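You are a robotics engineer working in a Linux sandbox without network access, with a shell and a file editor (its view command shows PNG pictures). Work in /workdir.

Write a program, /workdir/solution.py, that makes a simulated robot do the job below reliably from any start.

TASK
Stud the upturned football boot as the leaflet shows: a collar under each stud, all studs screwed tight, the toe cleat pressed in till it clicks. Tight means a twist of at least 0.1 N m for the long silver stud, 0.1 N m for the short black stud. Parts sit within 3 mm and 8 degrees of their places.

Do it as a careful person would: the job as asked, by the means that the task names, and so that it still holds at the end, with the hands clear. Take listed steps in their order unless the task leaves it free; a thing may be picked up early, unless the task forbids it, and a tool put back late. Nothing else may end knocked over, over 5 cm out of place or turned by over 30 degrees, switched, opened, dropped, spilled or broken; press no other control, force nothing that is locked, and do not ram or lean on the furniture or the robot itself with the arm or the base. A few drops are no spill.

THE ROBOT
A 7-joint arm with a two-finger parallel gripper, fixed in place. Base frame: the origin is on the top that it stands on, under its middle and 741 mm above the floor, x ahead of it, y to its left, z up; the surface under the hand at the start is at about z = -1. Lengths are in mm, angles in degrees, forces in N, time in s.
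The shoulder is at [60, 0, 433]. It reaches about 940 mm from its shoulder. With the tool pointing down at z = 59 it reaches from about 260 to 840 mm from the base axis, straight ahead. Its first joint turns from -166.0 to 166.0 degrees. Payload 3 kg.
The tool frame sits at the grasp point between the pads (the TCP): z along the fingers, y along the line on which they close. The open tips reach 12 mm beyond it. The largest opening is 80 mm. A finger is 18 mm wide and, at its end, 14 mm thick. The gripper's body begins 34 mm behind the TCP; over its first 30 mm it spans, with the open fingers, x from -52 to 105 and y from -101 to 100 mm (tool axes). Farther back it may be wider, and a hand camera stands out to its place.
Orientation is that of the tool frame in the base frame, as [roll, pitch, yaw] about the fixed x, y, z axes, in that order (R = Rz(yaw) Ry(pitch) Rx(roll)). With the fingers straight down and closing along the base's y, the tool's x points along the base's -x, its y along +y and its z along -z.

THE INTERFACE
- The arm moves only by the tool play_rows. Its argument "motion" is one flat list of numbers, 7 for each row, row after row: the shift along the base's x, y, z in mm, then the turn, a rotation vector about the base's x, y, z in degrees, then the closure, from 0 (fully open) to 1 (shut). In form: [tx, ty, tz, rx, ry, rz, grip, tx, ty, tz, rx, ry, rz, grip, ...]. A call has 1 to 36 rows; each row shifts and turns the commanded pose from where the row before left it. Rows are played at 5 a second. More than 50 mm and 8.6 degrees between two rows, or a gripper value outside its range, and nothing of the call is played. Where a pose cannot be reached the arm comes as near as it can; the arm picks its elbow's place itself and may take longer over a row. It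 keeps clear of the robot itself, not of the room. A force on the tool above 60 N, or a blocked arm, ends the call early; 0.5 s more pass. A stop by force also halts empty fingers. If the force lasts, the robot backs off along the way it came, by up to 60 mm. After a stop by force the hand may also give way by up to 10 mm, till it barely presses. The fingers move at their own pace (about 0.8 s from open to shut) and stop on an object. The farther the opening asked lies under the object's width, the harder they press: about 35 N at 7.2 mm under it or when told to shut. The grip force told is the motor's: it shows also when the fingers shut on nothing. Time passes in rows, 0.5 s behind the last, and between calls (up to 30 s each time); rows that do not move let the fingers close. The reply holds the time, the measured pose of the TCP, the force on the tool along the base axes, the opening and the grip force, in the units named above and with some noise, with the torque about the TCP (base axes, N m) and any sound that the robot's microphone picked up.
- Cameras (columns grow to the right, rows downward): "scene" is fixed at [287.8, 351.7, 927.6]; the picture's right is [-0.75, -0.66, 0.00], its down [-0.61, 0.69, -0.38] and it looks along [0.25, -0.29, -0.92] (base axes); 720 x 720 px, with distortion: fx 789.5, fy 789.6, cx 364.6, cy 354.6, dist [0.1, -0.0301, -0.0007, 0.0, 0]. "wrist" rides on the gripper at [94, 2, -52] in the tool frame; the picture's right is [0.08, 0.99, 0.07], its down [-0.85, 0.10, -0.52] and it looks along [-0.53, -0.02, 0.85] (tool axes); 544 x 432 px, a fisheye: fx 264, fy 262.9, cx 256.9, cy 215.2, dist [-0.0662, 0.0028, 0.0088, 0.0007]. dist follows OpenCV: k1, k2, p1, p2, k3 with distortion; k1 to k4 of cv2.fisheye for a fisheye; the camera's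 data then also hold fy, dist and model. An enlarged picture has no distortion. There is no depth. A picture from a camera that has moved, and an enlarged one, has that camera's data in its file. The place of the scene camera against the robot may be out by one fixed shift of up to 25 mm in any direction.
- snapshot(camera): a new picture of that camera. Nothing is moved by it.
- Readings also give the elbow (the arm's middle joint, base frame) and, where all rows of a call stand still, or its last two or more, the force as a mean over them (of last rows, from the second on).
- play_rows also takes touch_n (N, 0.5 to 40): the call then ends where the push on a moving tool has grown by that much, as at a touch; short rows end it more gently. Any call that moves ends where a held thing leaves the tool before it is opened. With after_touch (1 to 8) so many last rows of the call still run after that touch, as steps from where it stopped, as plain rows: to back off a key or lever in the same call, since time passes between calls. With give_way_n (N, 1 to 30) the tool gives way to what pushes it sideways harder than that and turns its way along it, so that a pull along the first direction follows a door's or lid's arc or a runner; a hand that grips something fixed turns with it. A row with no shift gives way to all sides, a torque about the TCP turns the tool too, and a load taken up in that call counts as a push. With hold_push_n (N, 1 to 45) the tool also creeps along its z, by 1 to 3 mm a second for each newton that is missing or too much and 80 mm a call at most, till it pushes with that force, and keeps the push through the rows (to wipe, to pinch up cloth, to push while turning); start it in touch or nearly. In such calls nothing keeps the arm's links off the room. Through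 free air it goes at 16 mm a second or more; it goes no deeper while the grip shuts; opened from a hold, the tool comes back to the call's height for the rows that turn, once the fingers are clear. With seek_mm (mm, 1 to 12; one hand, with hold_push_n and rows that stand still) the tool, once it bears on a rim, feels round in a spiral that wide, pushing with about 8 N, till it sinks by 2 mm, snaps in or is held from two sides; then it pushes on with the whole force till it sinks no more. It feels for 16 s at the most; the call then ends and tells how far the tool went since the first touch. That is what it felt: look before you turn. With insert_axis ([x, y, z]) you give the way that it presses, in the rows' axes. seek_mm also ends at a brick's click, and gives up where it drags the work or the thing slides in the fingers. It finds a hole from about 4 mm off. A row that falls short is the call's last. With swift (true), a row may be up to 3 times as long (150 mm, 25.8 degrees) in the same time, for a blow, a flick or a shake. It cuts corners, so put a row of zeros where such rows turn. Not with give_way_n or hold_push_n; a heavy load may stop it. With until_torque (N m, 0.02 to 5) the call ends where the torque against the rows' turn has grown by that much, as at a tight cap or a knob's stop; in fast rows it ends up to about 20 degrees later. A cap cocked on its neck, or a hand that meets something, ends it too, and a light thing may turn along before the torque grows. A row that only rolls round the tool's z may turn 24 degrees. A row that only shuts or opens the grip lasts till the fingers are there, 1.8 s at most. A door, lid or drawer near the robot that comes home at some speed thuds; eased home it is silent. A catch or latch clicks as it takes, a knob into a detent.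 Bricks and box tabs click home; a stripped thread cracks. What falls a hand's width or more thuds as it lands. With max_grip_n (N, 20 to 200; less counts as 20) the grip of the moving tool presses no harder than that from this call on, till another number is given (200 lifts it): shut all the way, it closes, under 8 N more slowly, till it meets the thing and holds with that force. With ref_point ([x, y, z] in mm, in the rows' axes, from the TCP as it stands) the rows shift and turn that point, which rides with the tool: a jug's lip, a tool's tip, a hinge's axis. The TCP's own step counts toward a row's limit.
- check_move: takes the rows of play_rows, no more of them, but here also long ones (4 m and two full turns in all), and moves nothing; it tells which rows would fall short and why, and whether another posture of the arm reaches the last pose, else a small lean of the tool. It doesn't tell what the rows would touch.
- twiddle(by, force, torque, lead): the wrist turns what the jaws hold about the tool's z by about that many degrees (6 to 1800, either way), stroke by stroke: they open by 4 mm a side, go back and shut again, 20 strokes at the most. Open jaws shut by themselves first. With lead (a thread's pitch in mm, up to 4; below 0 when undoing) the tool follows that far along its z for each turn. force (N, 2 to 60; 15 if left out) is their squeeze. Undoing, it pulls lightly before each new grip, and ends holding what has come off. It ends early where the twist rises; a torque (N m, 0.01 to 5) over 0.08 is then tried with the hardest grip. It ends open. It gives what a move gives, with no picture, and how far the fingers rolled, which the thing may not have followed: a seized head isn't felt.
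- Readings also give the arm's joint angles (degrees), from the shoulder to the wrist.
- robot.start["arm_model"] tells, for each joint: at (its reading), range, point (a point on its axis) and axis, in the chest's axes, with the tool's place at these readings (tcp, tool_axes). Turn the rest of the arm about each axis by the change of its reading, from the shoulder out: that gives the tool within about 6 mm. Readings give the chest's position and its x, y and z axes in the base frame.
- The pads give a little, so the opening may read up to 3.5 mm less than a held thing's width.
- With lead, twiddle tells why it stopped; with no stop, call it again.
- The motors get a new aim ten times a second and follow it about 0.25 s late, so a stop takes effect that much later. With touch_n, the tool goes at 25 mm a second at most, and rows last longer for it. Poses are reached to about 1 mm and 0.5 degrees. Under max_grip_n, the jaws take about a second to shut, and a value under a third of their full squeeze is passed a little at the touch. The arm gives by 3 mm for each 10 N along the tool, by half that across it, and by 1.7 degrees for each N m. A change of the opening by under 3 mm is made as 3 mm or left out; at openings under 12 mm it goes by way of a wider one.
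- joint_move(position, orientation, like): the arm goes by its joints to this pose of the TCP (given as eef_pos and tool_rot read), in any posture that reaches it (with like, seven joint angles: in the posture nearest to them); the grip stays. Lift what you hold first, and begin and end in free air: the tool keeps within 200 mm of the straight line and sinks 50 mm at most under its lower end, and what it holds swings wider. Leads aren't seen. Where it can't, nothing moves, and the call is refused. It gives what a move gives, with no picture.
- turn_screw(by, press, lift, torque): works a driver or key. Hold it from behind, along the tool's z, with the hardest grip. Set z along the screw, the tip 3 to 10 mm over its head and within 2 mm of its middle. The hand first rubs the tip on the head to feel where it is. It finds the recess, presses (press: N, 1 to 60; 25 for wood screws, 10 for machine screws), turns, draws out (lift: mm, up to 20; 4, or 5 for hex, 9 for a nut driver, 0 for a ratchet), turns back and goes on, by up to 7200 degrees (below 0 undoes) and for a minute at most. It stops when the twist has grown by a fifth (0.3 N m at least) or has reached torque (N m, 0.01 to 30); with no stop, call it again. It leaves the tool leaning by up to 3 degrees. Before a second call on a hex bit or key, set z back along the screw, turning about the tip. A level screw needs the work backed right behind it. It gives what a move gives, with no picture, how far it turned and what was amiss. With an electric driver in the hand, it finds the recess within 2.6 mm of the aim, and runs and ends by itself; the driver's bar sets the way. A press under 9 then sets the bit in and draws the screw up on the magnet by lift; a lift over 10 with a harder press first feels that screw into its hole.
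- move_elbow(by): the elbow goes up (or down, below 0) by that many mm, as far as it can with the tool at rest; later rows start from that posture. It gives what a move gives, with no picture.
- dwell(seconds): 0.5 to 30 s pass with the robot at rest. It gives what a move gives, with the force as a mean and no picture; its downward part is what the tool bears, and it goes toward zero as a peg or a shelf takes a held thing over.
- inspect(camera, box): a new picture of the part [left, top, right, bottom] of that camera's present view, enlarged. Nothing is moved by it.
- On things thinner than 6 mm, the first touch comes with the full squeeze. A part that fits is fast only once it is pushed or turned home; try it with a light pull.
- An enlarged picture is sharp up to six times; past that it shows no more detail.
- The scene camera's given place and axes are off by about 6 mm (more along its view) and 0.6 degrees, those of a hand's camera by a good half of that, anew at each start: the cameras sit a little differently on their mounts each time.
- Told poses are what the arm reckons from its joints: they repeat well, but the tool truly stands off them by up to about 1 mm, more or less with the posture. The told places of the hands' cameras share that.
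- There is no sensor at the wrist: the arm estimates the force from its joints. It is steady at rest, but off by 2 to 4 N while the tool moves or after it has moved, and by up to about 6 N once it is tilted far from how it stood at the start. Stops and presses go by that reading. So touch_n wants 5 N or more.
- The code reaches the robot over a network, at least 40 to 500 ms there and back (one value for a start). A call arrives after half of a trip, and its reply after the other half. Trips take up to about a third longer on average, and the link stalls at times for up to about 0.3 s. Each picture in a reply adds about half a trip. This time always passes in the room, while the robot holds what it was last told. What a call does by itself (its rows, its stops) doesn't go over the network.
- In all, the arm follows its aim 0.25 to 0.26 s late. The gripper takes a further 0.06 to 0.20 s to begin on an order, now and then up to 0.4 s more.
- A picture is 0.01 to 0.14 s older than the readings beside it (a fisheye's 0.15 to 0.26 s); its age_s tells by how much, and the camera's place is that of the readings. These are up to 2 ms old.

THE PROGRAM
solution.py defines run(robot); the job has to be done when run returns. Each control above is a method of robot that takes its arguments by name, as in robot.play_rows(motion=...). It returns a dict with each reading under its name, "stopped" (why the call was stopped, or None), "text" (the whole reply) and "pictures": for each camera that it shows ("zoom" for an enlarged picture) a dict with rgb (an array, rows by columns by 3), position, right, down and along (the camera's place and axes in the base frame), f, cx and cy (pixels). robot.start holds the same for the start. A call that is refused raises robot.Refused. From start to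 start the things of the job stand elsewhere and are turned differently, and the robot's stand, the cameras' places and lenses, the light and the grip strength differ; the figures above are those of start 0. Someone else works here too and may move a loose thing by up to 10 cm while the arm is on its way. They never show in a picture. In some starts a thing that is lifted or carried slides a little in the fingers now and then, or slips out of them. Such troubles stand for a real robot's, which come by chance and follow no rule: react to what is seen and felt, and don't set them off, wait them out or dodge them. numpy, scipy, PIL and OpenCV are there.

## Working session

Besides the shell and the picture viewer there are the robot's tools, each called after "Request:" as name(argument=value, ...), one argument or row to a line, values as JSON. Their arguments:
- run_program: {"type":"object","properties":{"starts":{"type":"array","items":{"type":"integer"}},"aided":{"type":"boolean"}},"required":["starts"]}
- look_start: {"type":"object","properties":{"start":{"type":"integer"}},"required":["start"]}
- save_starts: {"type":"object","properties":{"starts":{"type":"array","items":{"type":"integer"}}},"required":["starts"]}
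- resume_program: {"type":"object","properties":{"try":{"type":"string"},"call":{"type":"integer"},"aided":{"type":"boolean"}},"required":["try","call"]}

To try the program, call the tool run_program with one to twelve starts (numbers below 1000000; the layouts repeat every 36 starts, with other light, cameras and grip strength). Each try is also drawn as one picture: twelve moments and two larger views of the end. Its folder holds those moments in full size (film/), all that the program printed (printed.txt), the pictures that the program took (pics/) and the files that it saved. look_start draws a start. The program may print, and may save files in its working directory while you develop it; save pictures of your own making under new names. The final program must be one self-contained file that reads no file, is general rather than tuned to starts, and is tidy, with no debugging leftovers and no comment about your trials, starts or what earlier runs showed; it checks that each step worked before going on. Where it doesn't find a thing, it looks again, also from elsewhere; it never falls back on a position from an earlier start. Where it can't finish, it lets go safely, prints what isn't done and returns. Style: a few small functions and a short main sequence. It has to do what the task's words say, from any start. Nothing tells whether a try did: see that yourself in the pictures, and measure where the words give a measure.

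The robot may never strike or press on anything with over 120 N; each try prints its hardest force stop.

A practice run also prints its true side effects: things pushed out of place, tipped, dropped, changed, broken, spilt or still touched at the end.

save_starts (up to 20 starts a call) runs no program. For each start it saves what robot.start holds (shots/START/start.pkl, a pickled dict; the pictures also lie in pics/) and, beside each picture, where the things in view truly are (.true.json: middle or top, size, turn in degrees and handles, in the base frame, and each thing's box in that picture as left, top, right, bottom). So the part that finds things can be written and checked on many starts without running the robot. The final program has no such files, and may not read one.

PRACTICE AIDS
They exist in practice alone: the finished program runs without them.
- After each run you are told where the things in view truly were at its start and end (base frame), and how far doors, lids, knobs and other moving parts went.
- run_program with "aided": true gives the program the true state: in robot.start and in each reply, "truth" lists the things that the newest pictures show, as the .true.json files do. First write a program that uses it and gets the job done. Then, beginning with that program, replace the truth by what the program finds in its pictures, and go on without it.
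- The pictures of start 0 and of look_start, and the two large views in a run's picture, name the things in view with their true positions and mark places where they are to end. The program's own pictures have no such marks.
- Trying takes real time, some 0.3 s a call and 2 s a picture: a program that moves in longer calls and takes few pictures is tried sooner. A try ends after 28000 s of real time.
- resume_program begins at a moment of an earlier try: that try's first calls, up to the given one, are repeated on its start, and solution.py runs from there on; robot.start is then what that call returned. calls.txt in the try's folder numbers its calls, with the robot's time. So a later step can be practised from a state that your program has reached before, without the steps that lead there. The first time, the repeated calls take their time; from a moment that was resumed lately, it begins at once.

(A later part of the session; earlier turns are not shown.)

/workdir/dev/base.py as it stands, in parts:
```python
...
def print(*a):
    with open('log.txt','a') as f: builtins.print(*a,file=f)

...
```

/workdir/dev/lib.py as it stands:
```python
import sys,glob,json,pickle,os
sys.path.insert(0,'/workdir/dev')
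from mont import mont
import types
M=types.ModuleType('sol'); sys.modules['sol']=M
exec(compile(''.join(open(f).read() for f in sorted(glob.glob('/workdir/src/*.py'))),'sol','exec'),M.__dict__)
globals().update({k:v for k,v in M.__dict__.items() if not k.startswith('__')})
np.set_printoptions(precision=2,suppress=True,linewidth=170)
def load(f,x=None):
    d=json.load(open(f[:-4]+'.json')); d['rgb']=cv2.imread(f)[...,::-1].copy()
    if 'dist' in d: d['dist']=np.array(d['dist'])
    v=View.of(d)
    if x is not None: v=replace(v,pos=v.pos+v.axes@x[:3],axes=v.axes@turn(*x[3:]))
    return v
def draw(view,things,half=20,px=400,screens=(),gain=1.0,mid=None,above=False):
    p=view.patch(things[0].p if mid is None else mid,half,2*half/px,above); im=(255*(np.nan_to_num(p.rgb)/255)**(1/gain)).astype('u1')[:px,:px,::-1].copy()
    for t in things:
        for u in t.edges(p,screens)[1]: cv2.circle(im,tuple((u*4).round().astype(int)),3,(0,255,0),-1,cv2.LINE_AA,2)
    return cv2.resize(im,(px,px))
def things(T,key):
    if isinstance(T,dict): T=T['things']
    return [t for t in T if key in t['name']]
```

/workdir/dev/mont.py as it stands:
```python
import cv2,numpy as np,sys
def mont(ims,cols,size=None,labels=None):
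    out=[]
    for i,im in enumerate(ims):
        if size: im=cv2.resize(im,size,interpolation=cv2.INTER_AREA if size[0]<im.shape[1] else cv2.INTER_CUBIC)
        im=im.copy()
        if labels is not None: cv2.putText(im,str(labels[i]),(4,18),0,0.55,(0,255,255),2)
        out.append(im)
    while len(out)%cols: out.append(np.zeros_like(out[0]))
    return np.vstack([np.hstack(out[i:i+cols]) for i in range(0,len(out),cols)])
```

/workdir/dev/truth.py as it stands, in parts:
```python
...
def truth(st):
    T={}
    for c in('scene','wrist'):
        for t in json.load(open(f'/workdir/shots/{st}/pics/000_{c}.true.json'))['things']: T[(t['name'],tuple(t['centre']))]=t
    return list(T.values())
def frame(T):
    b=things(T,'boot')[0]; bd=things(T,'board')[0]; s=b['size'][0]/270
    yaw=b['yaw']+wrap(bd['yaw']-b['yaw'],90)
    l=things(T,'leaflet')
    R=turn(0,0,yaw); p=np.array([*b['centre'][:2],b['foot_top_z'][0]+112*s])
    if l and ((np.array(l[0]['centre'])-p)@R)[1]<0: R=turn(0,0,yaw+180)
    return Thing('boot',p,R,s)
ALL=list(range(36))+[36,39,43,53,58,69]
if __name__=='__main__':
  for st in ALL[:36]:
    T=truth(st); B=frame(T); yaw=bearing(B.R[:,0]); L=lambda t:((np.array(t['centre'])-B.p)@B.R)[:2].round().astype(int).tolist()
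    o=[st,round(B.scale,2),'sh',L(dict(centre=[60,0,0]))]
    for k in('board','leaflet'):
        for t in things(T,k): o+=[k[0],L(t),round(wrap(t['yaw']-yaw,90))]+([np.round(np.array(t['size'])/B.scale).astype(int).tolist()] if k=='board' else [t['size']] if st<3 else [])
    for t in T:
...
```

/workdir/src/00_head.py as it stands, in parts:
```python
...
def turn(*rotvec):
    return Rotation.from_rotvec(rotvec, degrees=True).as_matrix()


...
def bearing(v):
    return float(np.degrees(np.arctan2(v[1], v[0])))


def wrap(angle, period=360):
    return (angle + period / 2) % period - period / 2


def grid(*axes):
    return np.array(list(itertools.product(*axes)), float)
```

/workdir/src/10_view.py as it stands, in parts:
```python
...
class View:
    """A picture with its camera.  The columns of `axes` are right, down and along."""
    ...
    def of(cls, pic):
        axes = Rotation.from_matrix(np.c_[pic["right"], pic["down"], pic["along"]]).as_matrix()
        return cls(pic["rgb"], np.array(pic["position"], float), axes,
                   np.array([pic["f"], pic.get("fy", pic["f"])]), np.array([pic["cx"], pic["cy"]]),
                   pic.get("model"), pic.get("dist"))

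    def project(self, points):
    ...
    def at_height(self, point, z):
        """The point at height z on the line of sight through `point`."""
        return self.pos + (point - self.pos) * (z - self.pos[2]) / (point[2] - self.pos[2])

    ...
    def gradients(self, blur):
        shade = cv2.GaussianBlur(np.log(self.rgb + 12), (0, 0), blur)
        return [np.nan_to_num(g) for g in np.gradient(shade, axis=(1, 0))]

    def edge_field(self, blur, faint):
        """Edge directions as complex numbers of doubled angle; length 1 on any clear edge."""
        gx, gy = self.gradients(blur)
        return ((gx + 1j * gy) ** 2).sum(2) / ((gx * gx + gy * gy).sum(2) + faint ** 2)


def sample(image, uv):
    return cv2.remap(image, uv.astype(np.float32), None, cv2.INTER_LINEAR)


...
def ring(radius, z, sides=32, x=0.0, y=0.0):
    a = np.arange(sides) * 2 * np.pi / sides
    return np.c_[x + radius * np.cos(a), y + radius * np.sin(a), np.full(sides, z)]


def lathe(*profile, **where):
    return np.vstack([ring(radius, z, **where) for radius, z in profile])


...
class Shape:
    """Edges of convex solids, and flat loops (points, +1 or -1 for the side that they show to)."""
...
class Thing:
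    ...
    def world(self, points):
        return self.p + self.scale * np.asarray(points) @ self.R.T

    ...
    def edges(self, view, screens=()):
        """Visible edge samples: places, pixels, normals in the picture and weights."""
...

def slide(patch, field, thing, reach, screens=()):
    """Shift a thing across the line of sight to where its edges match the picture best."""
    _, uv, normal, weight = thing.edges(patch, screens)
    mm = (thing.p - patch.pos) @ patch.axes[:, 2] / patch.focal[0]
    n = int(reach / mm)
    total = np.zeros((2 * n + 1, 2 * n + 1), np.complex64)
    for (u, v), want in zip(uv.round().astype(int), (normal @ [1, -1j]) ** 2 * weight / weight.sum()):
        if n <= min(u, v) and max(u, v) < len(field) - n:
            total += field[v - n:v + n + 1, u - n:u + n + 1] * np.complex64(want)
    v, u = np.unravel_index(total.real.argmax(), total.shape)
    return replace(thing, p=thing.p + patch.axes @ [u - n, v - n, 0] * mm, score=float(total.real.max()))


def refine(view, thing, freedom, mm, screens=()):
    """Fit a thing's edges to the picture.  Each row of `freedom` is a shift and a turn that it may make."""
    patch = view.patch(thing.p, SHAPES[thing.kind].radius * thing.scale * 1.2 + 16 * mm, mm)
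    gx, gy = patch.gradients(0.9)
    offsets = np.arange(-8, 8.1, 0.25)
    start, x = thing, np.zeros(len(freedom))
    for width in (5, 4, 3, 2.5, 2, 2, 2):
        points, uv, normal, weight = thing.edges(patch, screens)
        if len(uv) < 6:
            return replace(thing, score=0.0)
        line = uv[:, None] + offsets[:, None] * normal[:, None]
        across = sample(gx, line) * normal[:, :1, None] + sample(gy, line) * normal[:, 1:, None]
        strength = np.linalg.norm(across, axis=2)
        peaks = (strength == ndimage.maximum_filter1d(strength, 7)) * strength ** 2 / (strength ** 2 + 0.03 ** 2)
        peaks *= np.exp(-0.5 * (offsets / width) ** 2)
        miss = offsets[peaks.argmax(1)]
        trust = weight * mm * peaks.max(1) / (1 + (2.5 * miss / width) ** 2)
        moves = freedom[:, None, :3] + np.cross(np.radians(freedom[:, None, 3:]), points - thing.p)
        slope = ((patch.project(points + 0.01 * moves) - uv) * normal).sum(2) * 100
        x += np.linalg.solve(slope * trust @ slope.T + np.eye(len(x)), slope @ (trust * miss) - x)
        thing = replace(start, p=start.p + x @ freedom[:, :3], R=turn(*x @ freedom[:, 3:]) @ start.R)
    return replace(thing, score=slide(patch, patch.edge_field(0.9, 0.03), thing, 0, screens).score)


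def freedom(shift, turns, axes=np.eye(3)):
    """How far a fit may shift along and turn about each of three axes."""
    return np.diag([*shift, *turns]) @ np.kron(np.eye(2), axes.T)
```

```bash
cd /workdir/dev && cat lay2.py | head -40; python3 - <<'EOF'
from truth import *
for st in ALL:
    T=truth(st); n=[t['name'] for t in T]
    if len(n)!=16: print(st,len(n),set(n))
EOF
```

```text
import sys; sys.path.insert(0,'dev')
import json,pickle,numpy as np,glob,cv2,itertools
from base import proj,things,Rot
from mont import mont
im=np.full((560,900,3),255,np.uint8); f=lambda p:(int(450+p[0]),int(380-p[1]))
for i in list(range(36))+[43,58]:
    t=json.load(open(f'shots/{i}/pics/000_scene.true.json'))['things']
    b=things(t,'boot')
    if not b: continue
    b=b[0]; s=b['size'][0]/270; R=Rot.from_euler('z',b['yaw'],degrees=True).as_matrix(); loc=lambda p:(np.array(p)-b['centre'])@R
    for x in t:
        n=x['name']; p=loc(x['centre']) if 'centre' in x else None
        if 'collar' in n: cv2.circle(im,f(p),3,(255,0,0) if 'blue' in n else (0,120,255),-1 if not x['tilt'] else 1)
        elif n.endswith(' stud'): cv2.circle(im,f(p),2,(0,0,0),-1)
        elif 'cleat' in n: cv2.circle(im,f(p),2,(0,160,0),-1)
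        elif 'leaflet' in n:
            Q=Rot.from_euler('z',x['yaw'],degrees=True).as_matrix()
            cv2.line(im,f(loc(x['centre']+Q@[-210,-96.5,0])),f(loc(x['centre']+Q@[210,-96.5,0])),(150,150,150))
        elif 'shirt' in n or 'cloth' in n: cv2.circle(im,f(p),6,(200,0,200),1)
    p=loc([0,0,0]); print(i,round(s,3),p[:2].round(),end='; ')
for k in range(-400,401,50): im[::5,450+k]=0
for k in range(-150,351,50): im[380-k,::5]=0
cv2.rectangle(im,f([-135,-65]),f([135,65]),(0,0,0))
ims=[]
for i in (8,3,2,12,21,29):
    d=pickle.load(open(f'shots/{i}/start.pkl','rb')); c=d['pictures']['scene']; w=d['pictures']['wrist']
    R=Rot.from_euler('xyz',d['tool_rot'],degrees=True).as_matrix(); p=np.array(d['eef_pos']); g=c['rgb'][...,::-1].copy()
    A=np.c_[w['right'],w['down'],w['along']]
    for (o,M,bx) in [(p,R,((-32,32),(-102,102),(-103,-34))),(p,R,((-52,-30),(-16,16),(-75,-34))),(w['position'],A,((-17,17),(-14,14),(-30,0))),(p,R,((-9,9),(-54,54),(-6,12)))]:
        V=np.array(list(itertools.product(*bx))); u=proj(c,o+V@M.T)
        for a in range(8):
            for k in (1,2,4): cv2.line(g,tuple(u[a].astype(int)),tuple(u[a^k].astype(int)),(0,0,255))
    u=proj(c,p+[-10,0,70]); ims.append(cv2.getRectSubPix(g,(380,380),(float(u[0]),float(u[1]))))
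m=mont(ims,3,(340,340)); o=np.full((680,900,3),255,np.uint8); o[:560]=im
cv2.imwrite('view/a.png',np.hstack([o,m]))
1 14 {'blue stud collar', 'long silver stud', 'white toe cleat', 'blue work t-shirt', 'short black stud', 'orange stud collar'}
2 15 {'studding board', 'blue stud collar', 'long silver stud', 'white toe cleat', 'football boot stand', 'short black stud', 'orange stud collar'}
4 13 {'studding board', 'blue stud collar', 'long silver stud', 'white toe cleat', 'football boot stand', 'short black stud', 'orange stud collar'}
6 14 {'blue stud collar', 'long silver stud', 'white toe cleat', 'football boot stand', 'short black stud', 'orange stud collar'}
7 13 {'blue stud collar', 'long silver stud', 'white toe cleat', 'short black stud', 'orange stud collar'}
11 15 {'studding board', 'blue stud collar', 'long silver stud', 'white toe cleat', 'football boot stand', 'short black stud', 'orange stud collar'}
12 15 {'studding board', 'blue stud collar', 'long silver stud', 'white toe cleat', 'football boot stand', 'short black stud', 'orange stud collar'}
14 14 {'blue stud collar', 'long silver stud', 'white toe cleat', 'football boot stand', 'short black stud', 'orange stud collar'}
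16 14 {'blue stud collar', 'long silver stud', 'white toe cleat', 'blue work t-shirt', 'short black stud', 'orange stud collar'}
17 15 {'studding board', 'blue stud collar', 'long silver stud', 'white toe cleat', 'football boot stand', 'short black stud', 'orange stud collar'}
18 13 {'blue stud collar', 'long silver stud', 'white toe cleat', 'football boot stand', 'short black stud', 'orange stud collar'}
19 14 {'blue stud collar', 'long silver stud', 'white toe cleat', 'football boot stand', 'short black stud', 'orange stud collar'}
22 14 {'blue stud collar', 'long silver stud', 'white toe cleat', 'blue work t-shirt', 'short black stud', 'orange stud collar'}
24 15 {'studding board', 'blue stud collar', 'long silver stud', 'white toe cleat', 'football boot stand', 'short black stud', 'orange stud collar'}
25 15 {'studding board', 'blue stud collar', 'long silver stud', 'white toe cleat', 'football boot stand', 'short black stud', 'orange stud collar'}
26 15 {'studding board', 'blue stud collar', 'long silver stud', 'white toe cleat', 'football boot stand', 'short black stud', 'orange stud collar'}
27 13 {'blue stud collar', 'long silver stud', 'white toe cleat', 'football boot stand', 'short black stud', 'orange stud collar'}
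30 15 {'studding board', 'blue stud collar', 'long silver stud', 'white toe cleat', 'football boot stand', 'studding leaflet', 'short black stud', 'orange stud collar'}
32 15 {'blue stud collar', 'orange buffing cloth', 'long silver stud', 'white toe cleat', 'studding leaflet', 'short black stud', 'orange stud collar'}
35 15 {'studding board', 'blue stud collar', 'long silver stud', 'white toe cleat', 'football boot stand', 'short black stud', 'orange stud collar'}
39 15 {'blue stud collar', 'long silver stud', 'white toe cleat', 'blue work t-shirt', 'studding leaflet', 'short black stud', 'orange stud collar'}
```

```bash
cd /workdir/dev && python3 - <<'EOF'
s=open('truth.py').read()
a=s.index('def frame'); b=s.index('ALL=')
s=s[:a]+'''def frame(T):
    c=things(T,'cleat')[0]; b=things(T,'boot'); cp=np.array(c['centre'])
    st=[t for t in T if t['name'].endswith(' stud')]
    if len(st)==6 and not any(t['tilt'] for t in st):
        d=np.mean([t['centre'] for t in st],0)-cp; m=np.array([362.5,85,0])
    elif b: d=np.array(b[0]['centre'])-cp; m=np.array([155,85.,0])
    else:
        m=np.array([155,85.,0]); d=min([turn(0,0,c['yaw']+k)@m*c['size'][1]/25.6 for k in(90,-90)],key=lambda d:np.linalg.norm(cp+d))
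    s=np.hypot(*d[:2])/np.hypot(*m[:2]); R=turn(0,0,bearing(d)-bearing(m)); p=cp+R@[155*s,85*s,0]
    p[2]=c['foot_top_z'][1]+(112-25.5)*s
    return Thing('boot',p,R,s)
'''+s[b:]
s=s.replace("for k in('board','leaflet')","o+=[round(t['foot_top_z'][0]+112*B.scale-B.p[2],1) for t in things(T,'boot')]\n    for k in('boot','board','leaflet')").replace("+([np.round(np.array(t['size'])/B.scale).astype(int).tolist()] if k=='board' else [t['size']] if st<3 else [])","+([[int(x) for x in t['size']]] if k=='leaflet' else [])")
open('truth.py','w').write(s)
EOF
python3 truth.py | tr -d ','
```

```text
0 1.07 sh [416 -247] 3.3 b [28 -6] 2 b [28 -6] 2 l [35 265] 2 [420 193 265] r 266 763Traceback (most recent call last):
  File "/workdir/dev/truth.py", line 27, in <module>
    if not any(k in t['name'] for k in('stud','cleat','boot')) and np.abs(L(t)).max()<620: o+=[t['name'][:8],L(t),[int(x) for x in t['size']]]
                                                                                                                                   ~^^^^^^^^
KeyError: 'size'
```

```bash
cd /workdir/dev && python3 - <<'EOF' | tr -d ','
from truth import *
for st in ALL:
    T=truth(st); b=things(T,'boot')
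    if not b: continue
    b=b[0]; s=b['size'][0]/270; R=turn(0,0,b['yaw']); L=lambda t:((np.array(t['centre'])-b['centre'])@R)[:2]
    I=lambda v:np.round(v).astype(int).tolist()
    c=things(T,'cleat')[0]; S=[t for t in T if t['name'].endswith(' stud')]
    r=[np.hypot(t['centre'][0]-60,t['centre'][1]) for t in T if t['name'].endswith(('stud','collar','cleat'))]
    print(st,round(s,2),'cleat',I(L(c)/s),round(wrap(c['yaw']-b['yaw'],180)),round((c['foot_top_z'][1]-b['foot_top_z'][0])/s),'studs',I(np.mean([L(t) for t in S],0)/s),round((S[0]['foot_top_z'][0]-b['foot_top_z'][0])/s),'sh',I(L(dict(centre=[60,0,0]))),'r',I([min(r),max(r)]),*[(t['name'][:10],I(L(t)),round(wrap(t.get('yaw',0)-b['yaw'],180)),I(t.get('size',0))) for t in T if any(k in t['name'] for k in('leaflet','shirt','cloth'))])
S=pickle.load(open('/workdir/shots/0/start.pkl','rb')); print(S['arm_model']); print(S.keys()); print(things(truth(1),'shirt'))
EOF
```

```text
0 0.94 cleat [-211 -83] 0 26 studs [208 -2] 7 sh [378 -256] r [266 764] ('studding l' [18 271] 0 [420 193 265])
2 1.03 cleat [-210 -86] 3 25 studs [208 1] 7 sh [402 -244] r [257 785]
3 0.98 cleat [-210 -84] -2 26 studs [208 0] 7 sh [-479 -266] r [330 770] ('studding l' [-47 271] 4 [420 193 265])
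4 0.99 cleat [-210 -86] 0 25 studs [208 0] 7 sh [400 -232] r [253 748]
5 1.03 cleat [-209 -84] 4 25 studs [207 0] 7 sh [-411 -217] r [234 701] ('studding l' [4 278] 0 [420 193 265])
6 1.06 cleat [-208 -85] 0 25 studs [210 1] 7 sh [-468 -258] r [299 779]
8 0.97 cleat [-210 -84] 0 25 studs [208 0] 6 sh [350 -257] r [246 719] ('studding l' [79 273] 2 [420 193 265]) ('orange buf' [429 126] -44 0)
9 0.94 cleat [-210 -84] 0 24 studs [208 -1] 6 sh [-458 -275] r [252 747] ('blue work ' [-482 124] 1 0) ('studding l' [-15 278] -1 [420 193 265])
10 0.97 cleat [-211 -83] 2 26 studs [208 -1] 7 sh [396 -216] r [241 688] ('studding l' [-50 265] -1 [420 193 265]) ('orange buf' [430 123] -46 0)
11 0.94 cleat [-210 -84] 0 26 studs [209 0] 7 sh [438 -150] r [243 821]
12 0.99 cleat [-211 -83] 2 24 studs [208 -2] 6 sh [427 -136] r [219 738]
13 0.94 cleat [-209 -87] 0 24 studs [208 1] 6 sh [418 -213] r [263 757] ('orange buf' [428 128] -41 0) ('studding l' [-15 274] 2 [420 193 265])
14 0.94 cleat [-209 -87] 0 24 studs [208 1] 6 sh [-413 -318] r [302 727]
15 0.98 cleat [-211 -86] 0 25 studs [208 0] 6 sh [411 -267] r [289 792] ('studding l' [15 263] -2 [420 193 265]) ('orange buf' [428 126] -42 0)
17 1.03 cleat [-210 -85] 0 25 studs [208 0] 7 sh [362 -211] r [205 751]
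18 1.03 cleat [-210 -85] -5 25 studs [208 1] 7 sh [418 -322] r [329 800]
19 1.03 cleat [-210 -87] 0 24 studs [208 1] 7 sh [324 -285] r [254 694]
20 1.03 cleat [-210 -83] 0 25 studs [208 -1] 7 sh [376 -212] r [214 751] ('studding l' [-67 271] -4 [420 193 265])
21 0.94 cleat [-210 -87] -1 24 studs [208 1] 6 sh [394 -173] r [218 770] ('studding l' [-1 270] 0 [420 193 265])
23 0.95 cleat [-211 -84] 0 24 studs [208 -2] 6 sh [462 -161] r [270 820] ('studding l' [83 259] 1 [420 193 265])
24 0.93 cleat [-210 -83] -2 26 studs [208 -1] 8 sh [434 -236] r [291 755]
25 1.04 cleat [-211 -84] 0 25 studs [208 0] 8 sh [422 -231] r [258 753]
26 1.02 cleat [-209 -85] 3 25 studs [209 0] 6 sh [-457 -260] r [259 758]
27 0.98 cleat [-210 -84] 0 24 studs [208 -1] 6 sh [358 -259] r [251 679]
28 0.96 cleat [-210 -86] 0 25 studs [208 0] 7 sh [-433 -321] r [327 749] ('studding l' [17 270] 1 [420 193 265]) ('blue work ' [-483 119] 6 0)
29 1.07 cleat [-205 -84] 0 24 studs [213 2] 7 sh [333 -280] r [246 676] ('studding l' [-28 260] -1 [420 193 265])
30 1.04 cleat [-209 -86] 0 25 studs [209 1] 7 sh [419 -226] r [252 794] ('studding l' [13 256] 2 [420 193 265])
31 0.99 cleat [-211 -83] 5 25 studs [208 -2] 7 sh [391 -196] r [220 755] ('studding l' [-66 275] -2 [420 193 265])
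33 1.07 cleat [-205 -83] 4 25 studs [216 4] 7 sh [-488 -261] r [285 806] ('blue work ' [-476 126] -4 0)
34 0.95 cleat [-209 -86] 0 25 studs [208 1] 7 sh [459 -207] r [289 799] ('studding l' [-1 270] 0 [420 193 265])
35 1.0 cleat [-210 -84] -3 25 studs [208 -1] 7 sh [436 -286] r [315 778]
36 0.94 cleat [-211 -83] 0 26 studs [208 -2] 7 sh [378 -256] r [266 764] ('studding l' [18 271] 0 [420 193 265])
43 1.08 cleat [-203 -82] -1 25 studs [238 25] 0 sh [278 -219] r [203 662] ('studding l' [8 272] 0 [420 193 265])
53 1.03 cleat [-210 -85] 0 25 studs [208 0] 7 sh [362 -211] r [205 751] ('studding l' [52 267] 3 [420 193 265])
58 1.04 cleat [-210 -86] 0 25 studs [208 0] 7 sh [-528 -306] r [325 845] ('studding l' [-48 272] 1 [420 193 265])
69 1.07 cleat [-205 -83] -4 25 studs [216 4] 7 sh [-488 -261] r [285 806] ('studding l' [50 276] 2 [420 193 265])
{'at': [0.76 -31.95 -6.07 157.05 -3.74 54.8 -2.06] 'range': [[-164.0 164.0] [-99.0 99.0] [-164.0 164.0] [6.0 174.0] [-164.0 164.0] [-33.0 179.0] [-209.0 119.0]] 'point': [[60.0 0.0 0.0] [60.0 0.0 0.0] [-107.2 -2.2 268.2] [-37.5 -10.0 311.6] [323.3 -29.1 157.6] [323.3 -29.1 157.6] [411.3 -32.2 50.6]] 'axis': [[0.0 0.0 1.0] [-0.0133 0.9999 0.0] [-0.5291 -0.007 0.8485] [0.0765 0.9955 0.0559] [0.8167 -0.0304 -0.5762] [0.0391 0.9992 0.0027] [0.0004 0.0026 -1.0]] 'slides': [False False False False False False False] 'tcp': [411.3 -32.0 -49.4] 'tool_axes': [[-1.0 0.003 -0.0004] [0.003 1.0 0.0026] [0.0004 0.0026 -1.0]]}
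dict_keys(['stopped' 'text' 'time' 'eef_pos' 'tool_rot' 'wrist_force' 'wrist_torque' 'opening' 'finger_force' 'joint angles' 'elbow' 'chest position' 'chest axes' 'pictures' 'arm_model'])
[{'name': 'blue work t-shirt' 'centre': [56.0 336.0 41.0] 'corners': [[147.0 431.0 -1.0] [-26.0 392.0 59.0] [-5.0 239.0 0.0] [209.0 288.0 5.0]] 'top_z': 142.0 'own_corners': [[74.0 244.0 1.0] [36.0 345.0 -1.0] [192.0 270.0 10.0] [4.0 262.0 -1.0]] 'lies_open': 0.12 'neck': [76.0 449.0 2.0] 'box': [65 -11 262 180]}]
```

```bash
cd /workdir/dev && sed -i 's/362.5,85/417.5,85/; s/\[155,85\./[210,85./g; s/155\*s,85/210*s,85/; s/112-25.5/112-25/' truth.py && python3 - <<'EOF' | tr -d ','
from truth import *
ims=[]
for st in ALL:
    T=truth(st); B=frame(T); L=lambda t:((np.array(t['centre'])-B.p)@B.R)[:2].round().astype(int).tolist()
    c=[L(t) for t in things(T,'collar') if np.hypot(*(np.array(L(t))-[-482,124]))<170]
    if c: print(st,c,[t['top_z'] for t in things(T,'shirt')],end=' | ')
for st in (1,9,16,28,8,12,21,29,3,7,33,22):
    T=truth(st); B=frame(T); v=load(f'../shots/{st}/pics/000_scene.png')
    ims.append(draw(v,[],330,480,mid=B.world([-200 if st in(1,9,16,28) else 80,30,-80])))
cv2.imwrite('../view/a.png',mont(ims,4))
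EOF
```

```text
7 [[-456 161] [-419 16] [-481 -37]] [] | 33 [[-370 -1]] [139.0] | 69 [[-370 -1]] [] | 
```

View /workdir/view/a.png

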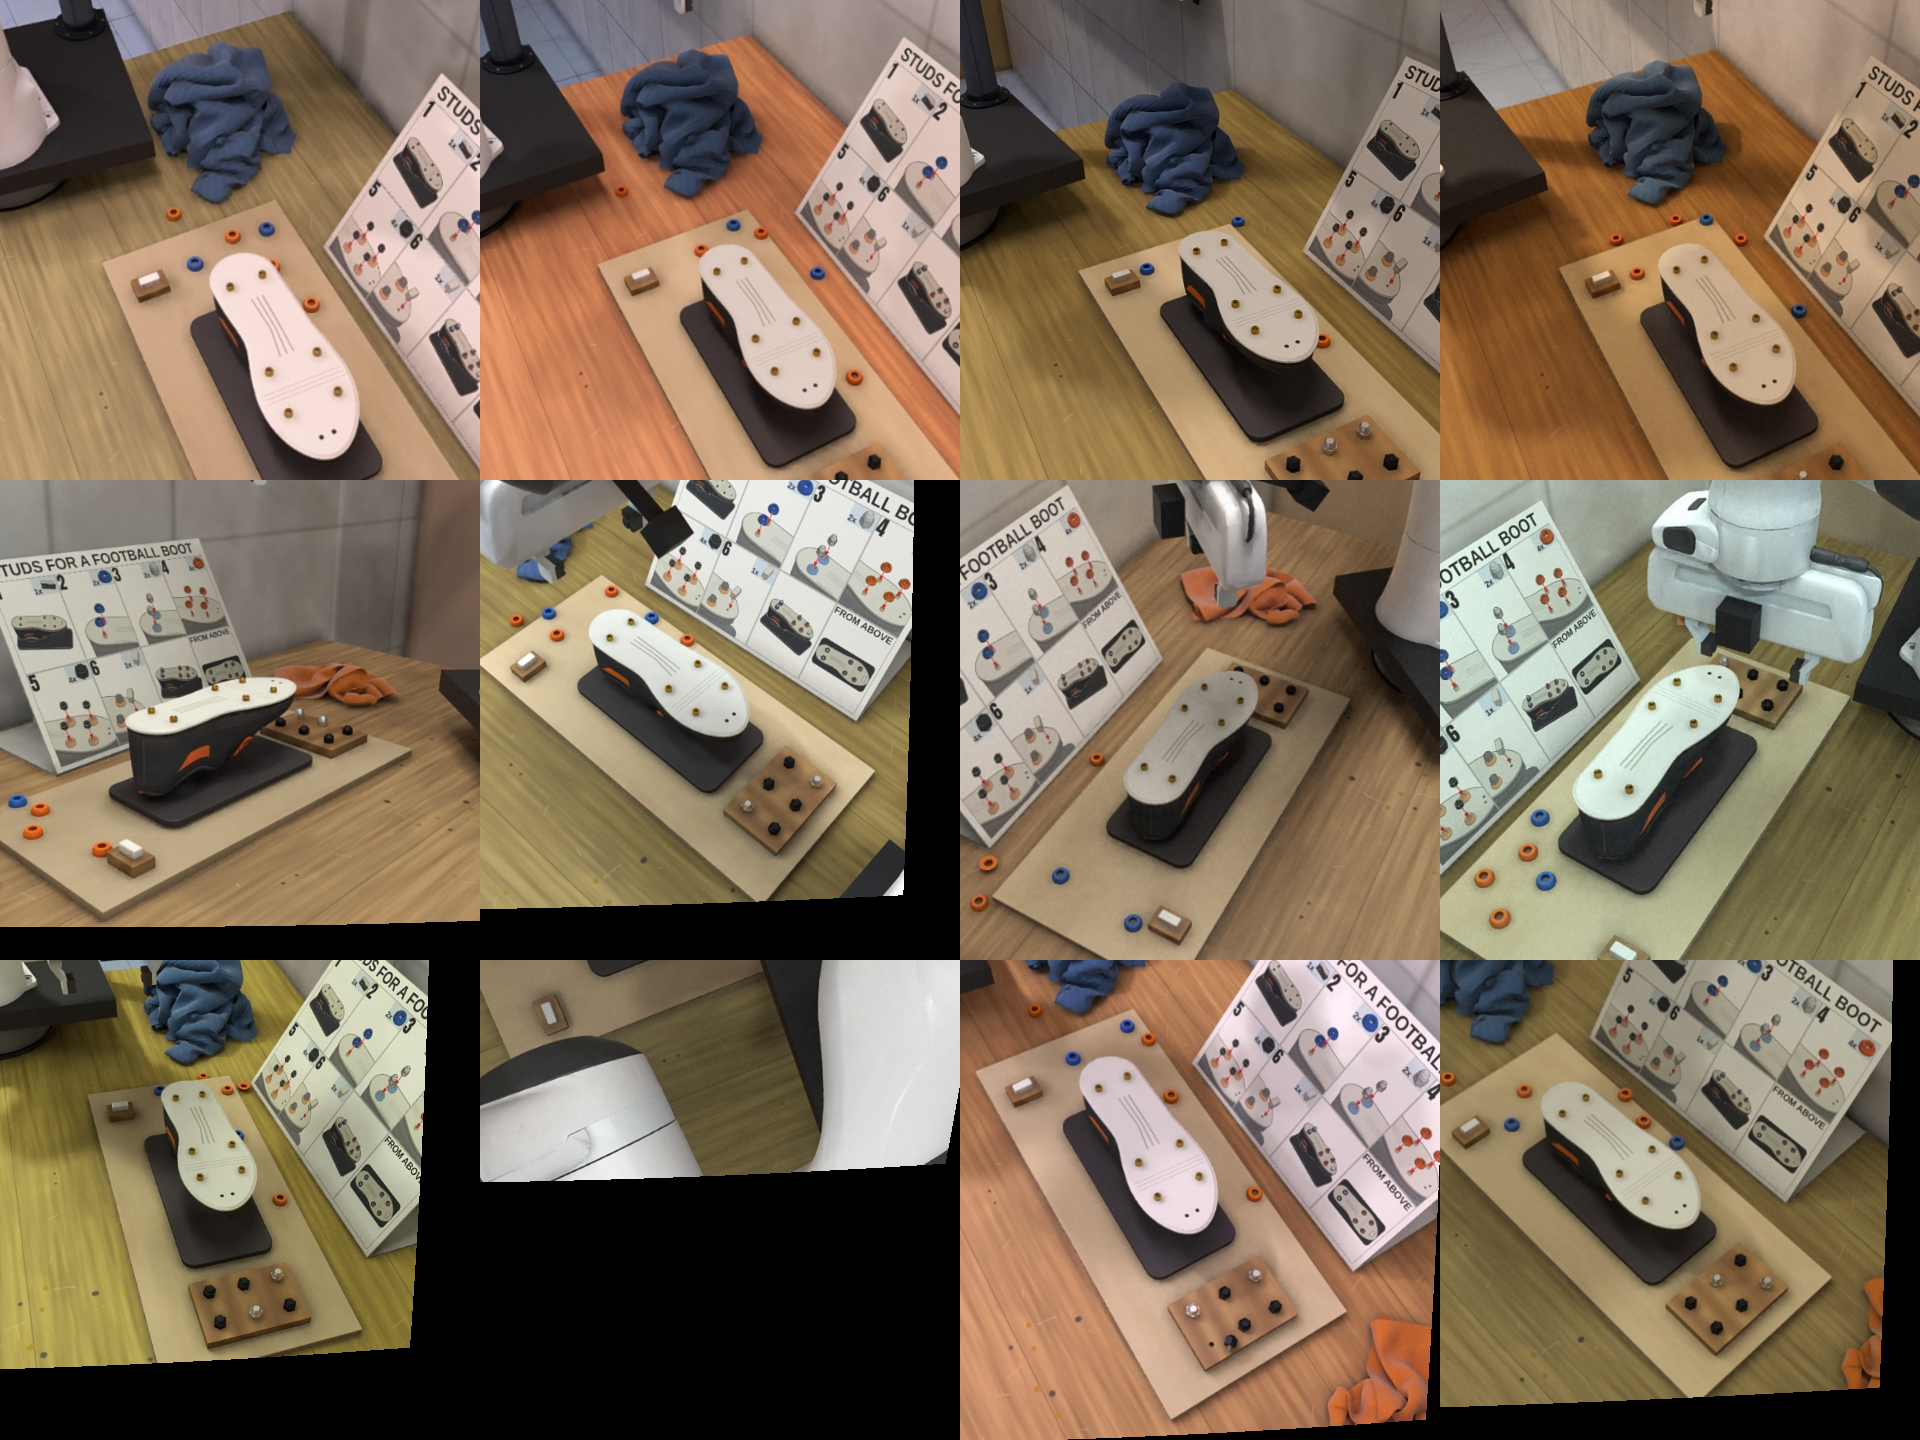

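```bash
cd /workdir && python3 - <<'EOF'
s=open('src/10_view.py').read()
a=s.index('def slide('); b=s.index('def refine(')
s=s[:a]+'''def slide(patch, field, thing, screens=()):
    """Shift a thing across a patch to where its edges match the edge field best."""
    _, uv, normal, weight = thing.edges(patch, screens)
    if len(uv) < 6 or np.ptp(uv, axis=0).max() > len(field) - 3:
        return replace(thing, score=0.0)
    corner = np.floor(uv.min(0))
    u, v = (uv - corner).round().astype(int).T
    template = np.zeros((v.max() + 1, u.max() + 1, 2), np.float32)
    np.add.at(template, (v, u), doubled(*normal.T) * weight[:, None] / weight.sum())
    _, score, _, place = cv2.minMaxLoc(cv2.matchTemplate(field, template, cv2.TM_CCORR))
    mm = (thing.p - patch.pos) @ patch.axes[:, 2] / patch.focal[0]
    return replace(thing, p=thing.p + patch.axes[:, :2] @ (place - corner) * mm, score=score)


def match(view, guesses, reach, mm, screens=()):
    """Look for a thing within `reach` of some guesses; gives them shifted, the best first."""
    half = SHAPES[guesses[0].kind].radius * guesses[0].scale + reach
    patch = view.patch(guesses[0].p, half, mm)
    field = patch.edge_field(1.1)
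    found = [(slide(patch, field, guess, screens), guess.p[2]) for guess in guesses]
    return sorted((replace(t, p=view.at_height(t.p, z)) for t, z in found), key=lambda t: -t.score)


'''+s[b:]
s=s.replace('''    def edge_field(self, blur, faint):
        """Edge directions as complex numbers of doubled angle; length 1 on any clear edge."""
        gx, gy = self.gradients(blur)
        return ((gx + 1j * gy) ** 2).sum(2) / ((gx * gx + gy * gy).sum(2) + faint ** 2)
''','''    def edge_field(self, blur, faint=0.03):
        """Edge directions as vectors of doubled angle, of length 1 on any clear edge."""
        gx, gy = self.gradients(blur)
        return doubled(gx, gy).sum(2) / ((gx * gx + gy * gy).sum(2, keepdims=True) + np.float32(faint ** 2))


def doubled(x, y):
    return np.stack([x * x - y * y, 2 * x * y], -1)
''')
s=s.replace('''    return replace(thing, score=slide(patch, patch.edge_field(0.9, 0.03), thing, 0, screens).score)
''','''    agreement = (sample(patch.edge_field(0.9, 0.02), uv[None])[0] * doubled(*normal.T)).sum(1)
    return replace(thing, score=float(np.average(agreement, weights=weight)))
''')
open('src/10_view.py','w').write(s)
open('src/20_shapes.py','w').write('''

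# ---------------------------------------------------------------- the things of the job

def block(x, y, z):
    return grid(x, y, z)


def stud_shape(*crown):
    return Shape([lathe((8.55, 0), (8.55, 8.4), sides=6), lathe((7.2, 8.4), *crown),
                  lathe((2.4, -SHANK), (2.4, 0), sides=16)], [(ring(*crown[-1]), 1)])


def cleat_shape():
    corner = [(0.6, 0), (1.7, 0.8), (2, 2), (2, 10), (1.7, 11.2), (0.6, 12)]
    body = np.vstack([lathe(*corner, sides=12, x=x, y=y) for x, y in grid((-10.6, 10.6), (-4.1, 4.1))])
    return Shape([body, *(lathe((1.2, -PIN), (2.1, 2 - PIN), (2.1, 0), sides=16, x=x) for x in (-7, 7))])


# The boot's frame lies in the sole, x toward the toe.  A part's frame lies in the face that it sits on.
SHANK, PIN, INSERT, COLLAR = 6.8, 8.0, 5.8, 8.1
TABLE, BOARD, RACK = -124, -112, -98.5
HEEL = [(-90, 20, 0), (-90, -20, 0)]
FOREFOOT = [(26, 29.3, 0), (76, 26.7, 0), (26, -26.7, 0), (76, -29.3, 0)]
TOE = (112.2, -4, 0)
SOLE = np.array([(x, y, 0) for x, y in [
    (-133, 0), (-130, 14), (-122, 27), (-111, 35), (-100, 37.5), (-15, 41), (25, 47.3), (50, 49), (75, 47),
    (100, 37.4), (120, 21.7), (130, 8), (133.5, -7), (130, -22), (120, -33), (100, -45), (80, -50.5), (62, -51.6),
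    (40, -49.8), (20, -44.7), (-6, -37), (-20, -34.7), (-75, -39), (-100, -39.3), (-112, -36), (-122, -28),
    (-130, -16)]])
SHAPES = {
    "boot": Shape([lathe((4.5, 0), (4.5, INSERT), sides=10, x=x, y=y) for x, y, _ in HEEL + FOREFOOT],
                  [(SOLE, 1)] + [(ring(2.5, 0, 8, TOE[0], TOE[1] + y), 1) for y in (-7, 7)], step=2.5),
    "insert": Shape([lathe((4.5, 0), (4.5, INSERT))], [(ring(2.6, INSERT - 0.5), 1)]),
    "holes": Shape([], [(ring(2.5, 0, x=x), 1) for x in (-7, 7)]),
    "blue collar": Shape([lathe((11.3, 0), (11.3, 3.8), (8.9, COLLAR))], [(ring(5.1, COLLAR), 1), (ring(5.1, 0), -1)]),
    "silver stud": stud_shape((6.2, 13), (4.1, 16.1)),
    "black stud": stud_shape((5.7, 10.5), (4, 11.9)),
    "cleat": cleat_shape(),
}
SHAPES["orange collar"] = SHAPES["blue collar"]
''')
open('src/30_find.py','w').write('''

def spot_boot(view):
    """Search a whole picture for the sole."""
    middle = np.array([400.0, 0, -TABLE])
    patch = view.patch(middle, 560, 3, from_above=True)
    field = patch.edge_field(1.2, 0.1)
    boot = max((slide(patch, field, Thing("boot", middle, turn(0, 0, yaw), scale))
                for yaw, scale in grid(range(0, 360, 4), (0.91, 0.96, 1.01, 1.06, 1.11))), key=lambda t: t.score)
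    return max((refine(view, replace(boot, p=view.at_height(boot.p, -TABLE * scale), scale=scale),
                       freedom([5, 5, 0], [0, 0, 3]), 1.2) for scale in np.arange(0.9, 1.13, 0.015)),
               key=lambda t: t.score)
''')
EOF
cd dev && cat > t_boot.py <<'EOF'
from truth import *
import time
cv2.setNumThreads(1)
def one(st):
    B=frame(truth(st)); S=pickle.load(open(f'../shots/{st}/start.pkl','rb')); v=View.of(S['pictures']['wrist']); t0=time.time()
    b=spot_boot(v)
    return f"{st} {np.round(S['eef_pos'])} az {bearing(B.p-[60,0,0]):.0f} r {np.hypot(*(B.p[:2]-[60,0])):.0f} sc {b.score:.2f} d {(b.p-B.p).round()} {wrap(bearing(b.R[:,0])-bearing(B.R[:,0])):.1f} {b.scale-B.scale:.3f}"
from multiprocessing import Pool
print('\n'.join(Pool(2).map(one,range(36))))
EOF
time OMP_NUM_THREADS=1 python3 t_boot.py
```

```text
0 [411. -32. 384.] az 13 r 457 sc 0.87 d [-3.  0. -2.] -0.5 -0.022
1 [144. 453. 334.] az 29 r 557 sc 0.34 d [-4.  5. -1.] -2.2 -0.026
2 [474. 288. 370.] az 13 r 470 sc 0.91 d [-3.  2.  4.] -0.2 -0.012
3 [454. 155. 302.] az 27 r 548 sc 0.87 d [-5. -3.  6.] 0.1 -0.018
4 [254. 488. 399.] az 53 r 462 sc 0.90 d [-9. -0.  5.] 0.1 -0.015
5 [417. 248. 347.] az 24 r 465 sc 0.89 d [-6.  1.  6.] -0.8 -0.027
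6 [481.  64. 410.] az 33 r 537 sc 0.91 d [-4. -6.  1.] -0.1 -0.012
7 [ 17. 529. 376.] az 105 r 421 sc 0.66 d [ 313. -114.    4.] 90.6 -0.014
8 [ 425. -234.  374.] az 8 r 434 sc 0.84 d [-0.  2.  2.] -0.5 0.000
9 [273. 347. 375.] az 30 r 535 sc 0.85 d [-9.  2.  6.] -0.1 -0.011
10 [ 470. -121.  360.] az 17 r 451 sc 0.80 d [ 1. -0.  5.] -0.7 -0.001
11 [415. 289. 390.] az 31 r 462 sc 0.87 d [-6.  2.  3.] 0.1 -0.028
12 [485. -17. 393.] az -15 r 448 sc 0.90 d [-3.  2.  3.] -0.6 -0.011
13 [ 436. -199.  348.] az 14 r 468 sc 0.80 d [-3. -8.  4.] -1.2 -0.028
14 [476. -16. 317.] az 39 r 521 sc 0.77 d [-10.  -6.   6.] -0.9 -0.010
15 [ 488. -228.  303.] az 9 r 490 sc 0.74 d [ -8. -14.   5.] 0.3 -0.021
16 [236. 399. 347.] az 25 r 538 sc 0.56 d [-8.  3.  5.] -0.5 -0.004
17 [453.  83. 306.] az -31 r 418 sc 0.62 d [-1. 10.  4.] -0.5 -0.037
18 [507. -28. 381.] az -36 r 528 sc 0.89 d [-4.  6.  5.] -0.8 -0.010
19 [484.  41. 338.] az -35 r 432 sc 0.84 d [-6.  3.  2.] -1.3 -0.023
20 [496. 233. 319.] az 58 r 431 sc 0.36 d [194. -22.  -3.] 172.1 -0.082
21 [454. 188. 370.] az 21 r 430 sc 0.88 d [-6. -0. -0.] -0.1 -0.017
22 [153. 352. 354.] az 33 r 610 sc 0.77 d [-15.  -6.  -0.] -0.2 -0.024
23 [463. 260. 374.] az 32 r 489 sc 0.91 d [-8.  5.  6.] -0.4 -0.004
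24 [417. 153. 338.] az 13 r 493 sc 0.85 d [-4.  2. -0.] -0.5 -0.014
25 [470. 122. 328.] az -22 r 481 sc 0.85 d [-2.  6.  4.] -0.1 -0.024
26 [462. 174. 398.] az 30 r 526 sc 0.90 d [-8. -2.  8.] 0.0 -0.014
27 [324. 407. 309.] az 10 r 442 sc 0.68 d [-8. 10.  2.] 1.1 -0.020
28 [300. 440. 370.] az 31 r 539 sc 0.75 d [-4. -3. -1.] 0.1 -0.027
29 [ 398. -188.  313.] az -46 r 431 sc 0.79 d [6. 2. 1.] -0.6 -0.006
30 [243. 400. 314.] az 62 r 476 sc 0.91 d [-3. -1.  3.] -0.2 -0.008
31 [ 431. -223.  300.] az -26 r 437 sc 0.85 d [-3.  0.  5.] -0.1 -0.015
32 [465. 116. 422.] az 58 r 517 sc 0.22 d [-11. -96.  -2.] 179.4 -0.022
33 [306. 281. 354.] az 32 r 554 sc 0.79 d [-10.  -9.   7.] -0.8 0.019
34 [446.  30. 351.] az 14 r 502 sc 0.90 d [-4.  3.  7.] -0.2 -0.007
35 [494. -69. 338.] az -35 r 521 sc 0.90 d [-1. -2.  4.] -0.5 -0.000
real	1m19.080s
user	2m20.161s
sys	0m2.333s
```

```bash
cd /workdir/dev && python3 - <<'EOF'
from truth import *
ims=[]
for st,c in((29,'scene'),(0,'wrist'),(12,'wrist')):
    S=pickle.load(open(f'../shots/{st}/start.pkl','rb')); v=View.of(S['pictures'][c]); R=Rotation.from_euler('xyz',S['tool_rot'],degrees=True).as_matrix(); p=np.array(S['eef_pos'])
    x=9*np.sign(((v.pos-p)@R)[0])
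    Y,Z=np.meshgrid(np.arange(-110,110,.25),np.arange(-50,30,.25))
    im=sample(v.rgb,v.project(p+np.stack([0*Y+x,Y,Z],-1)@R.T))[...,::-1].copy()
    for g in range(-110,110,10): im[::3,(g+110)*4]=(0,0,255) if g%50==0 else (0,255,0)
    for g in range(-50,30,10): im[(g+50)*4,::3]=(0,0,255) if g%50==0 else (0,255,0)
    ims.append(im)
cv2.imwrite('../view/a.png',np.vstack(ims))
EOF
```

```text
(no output)
```

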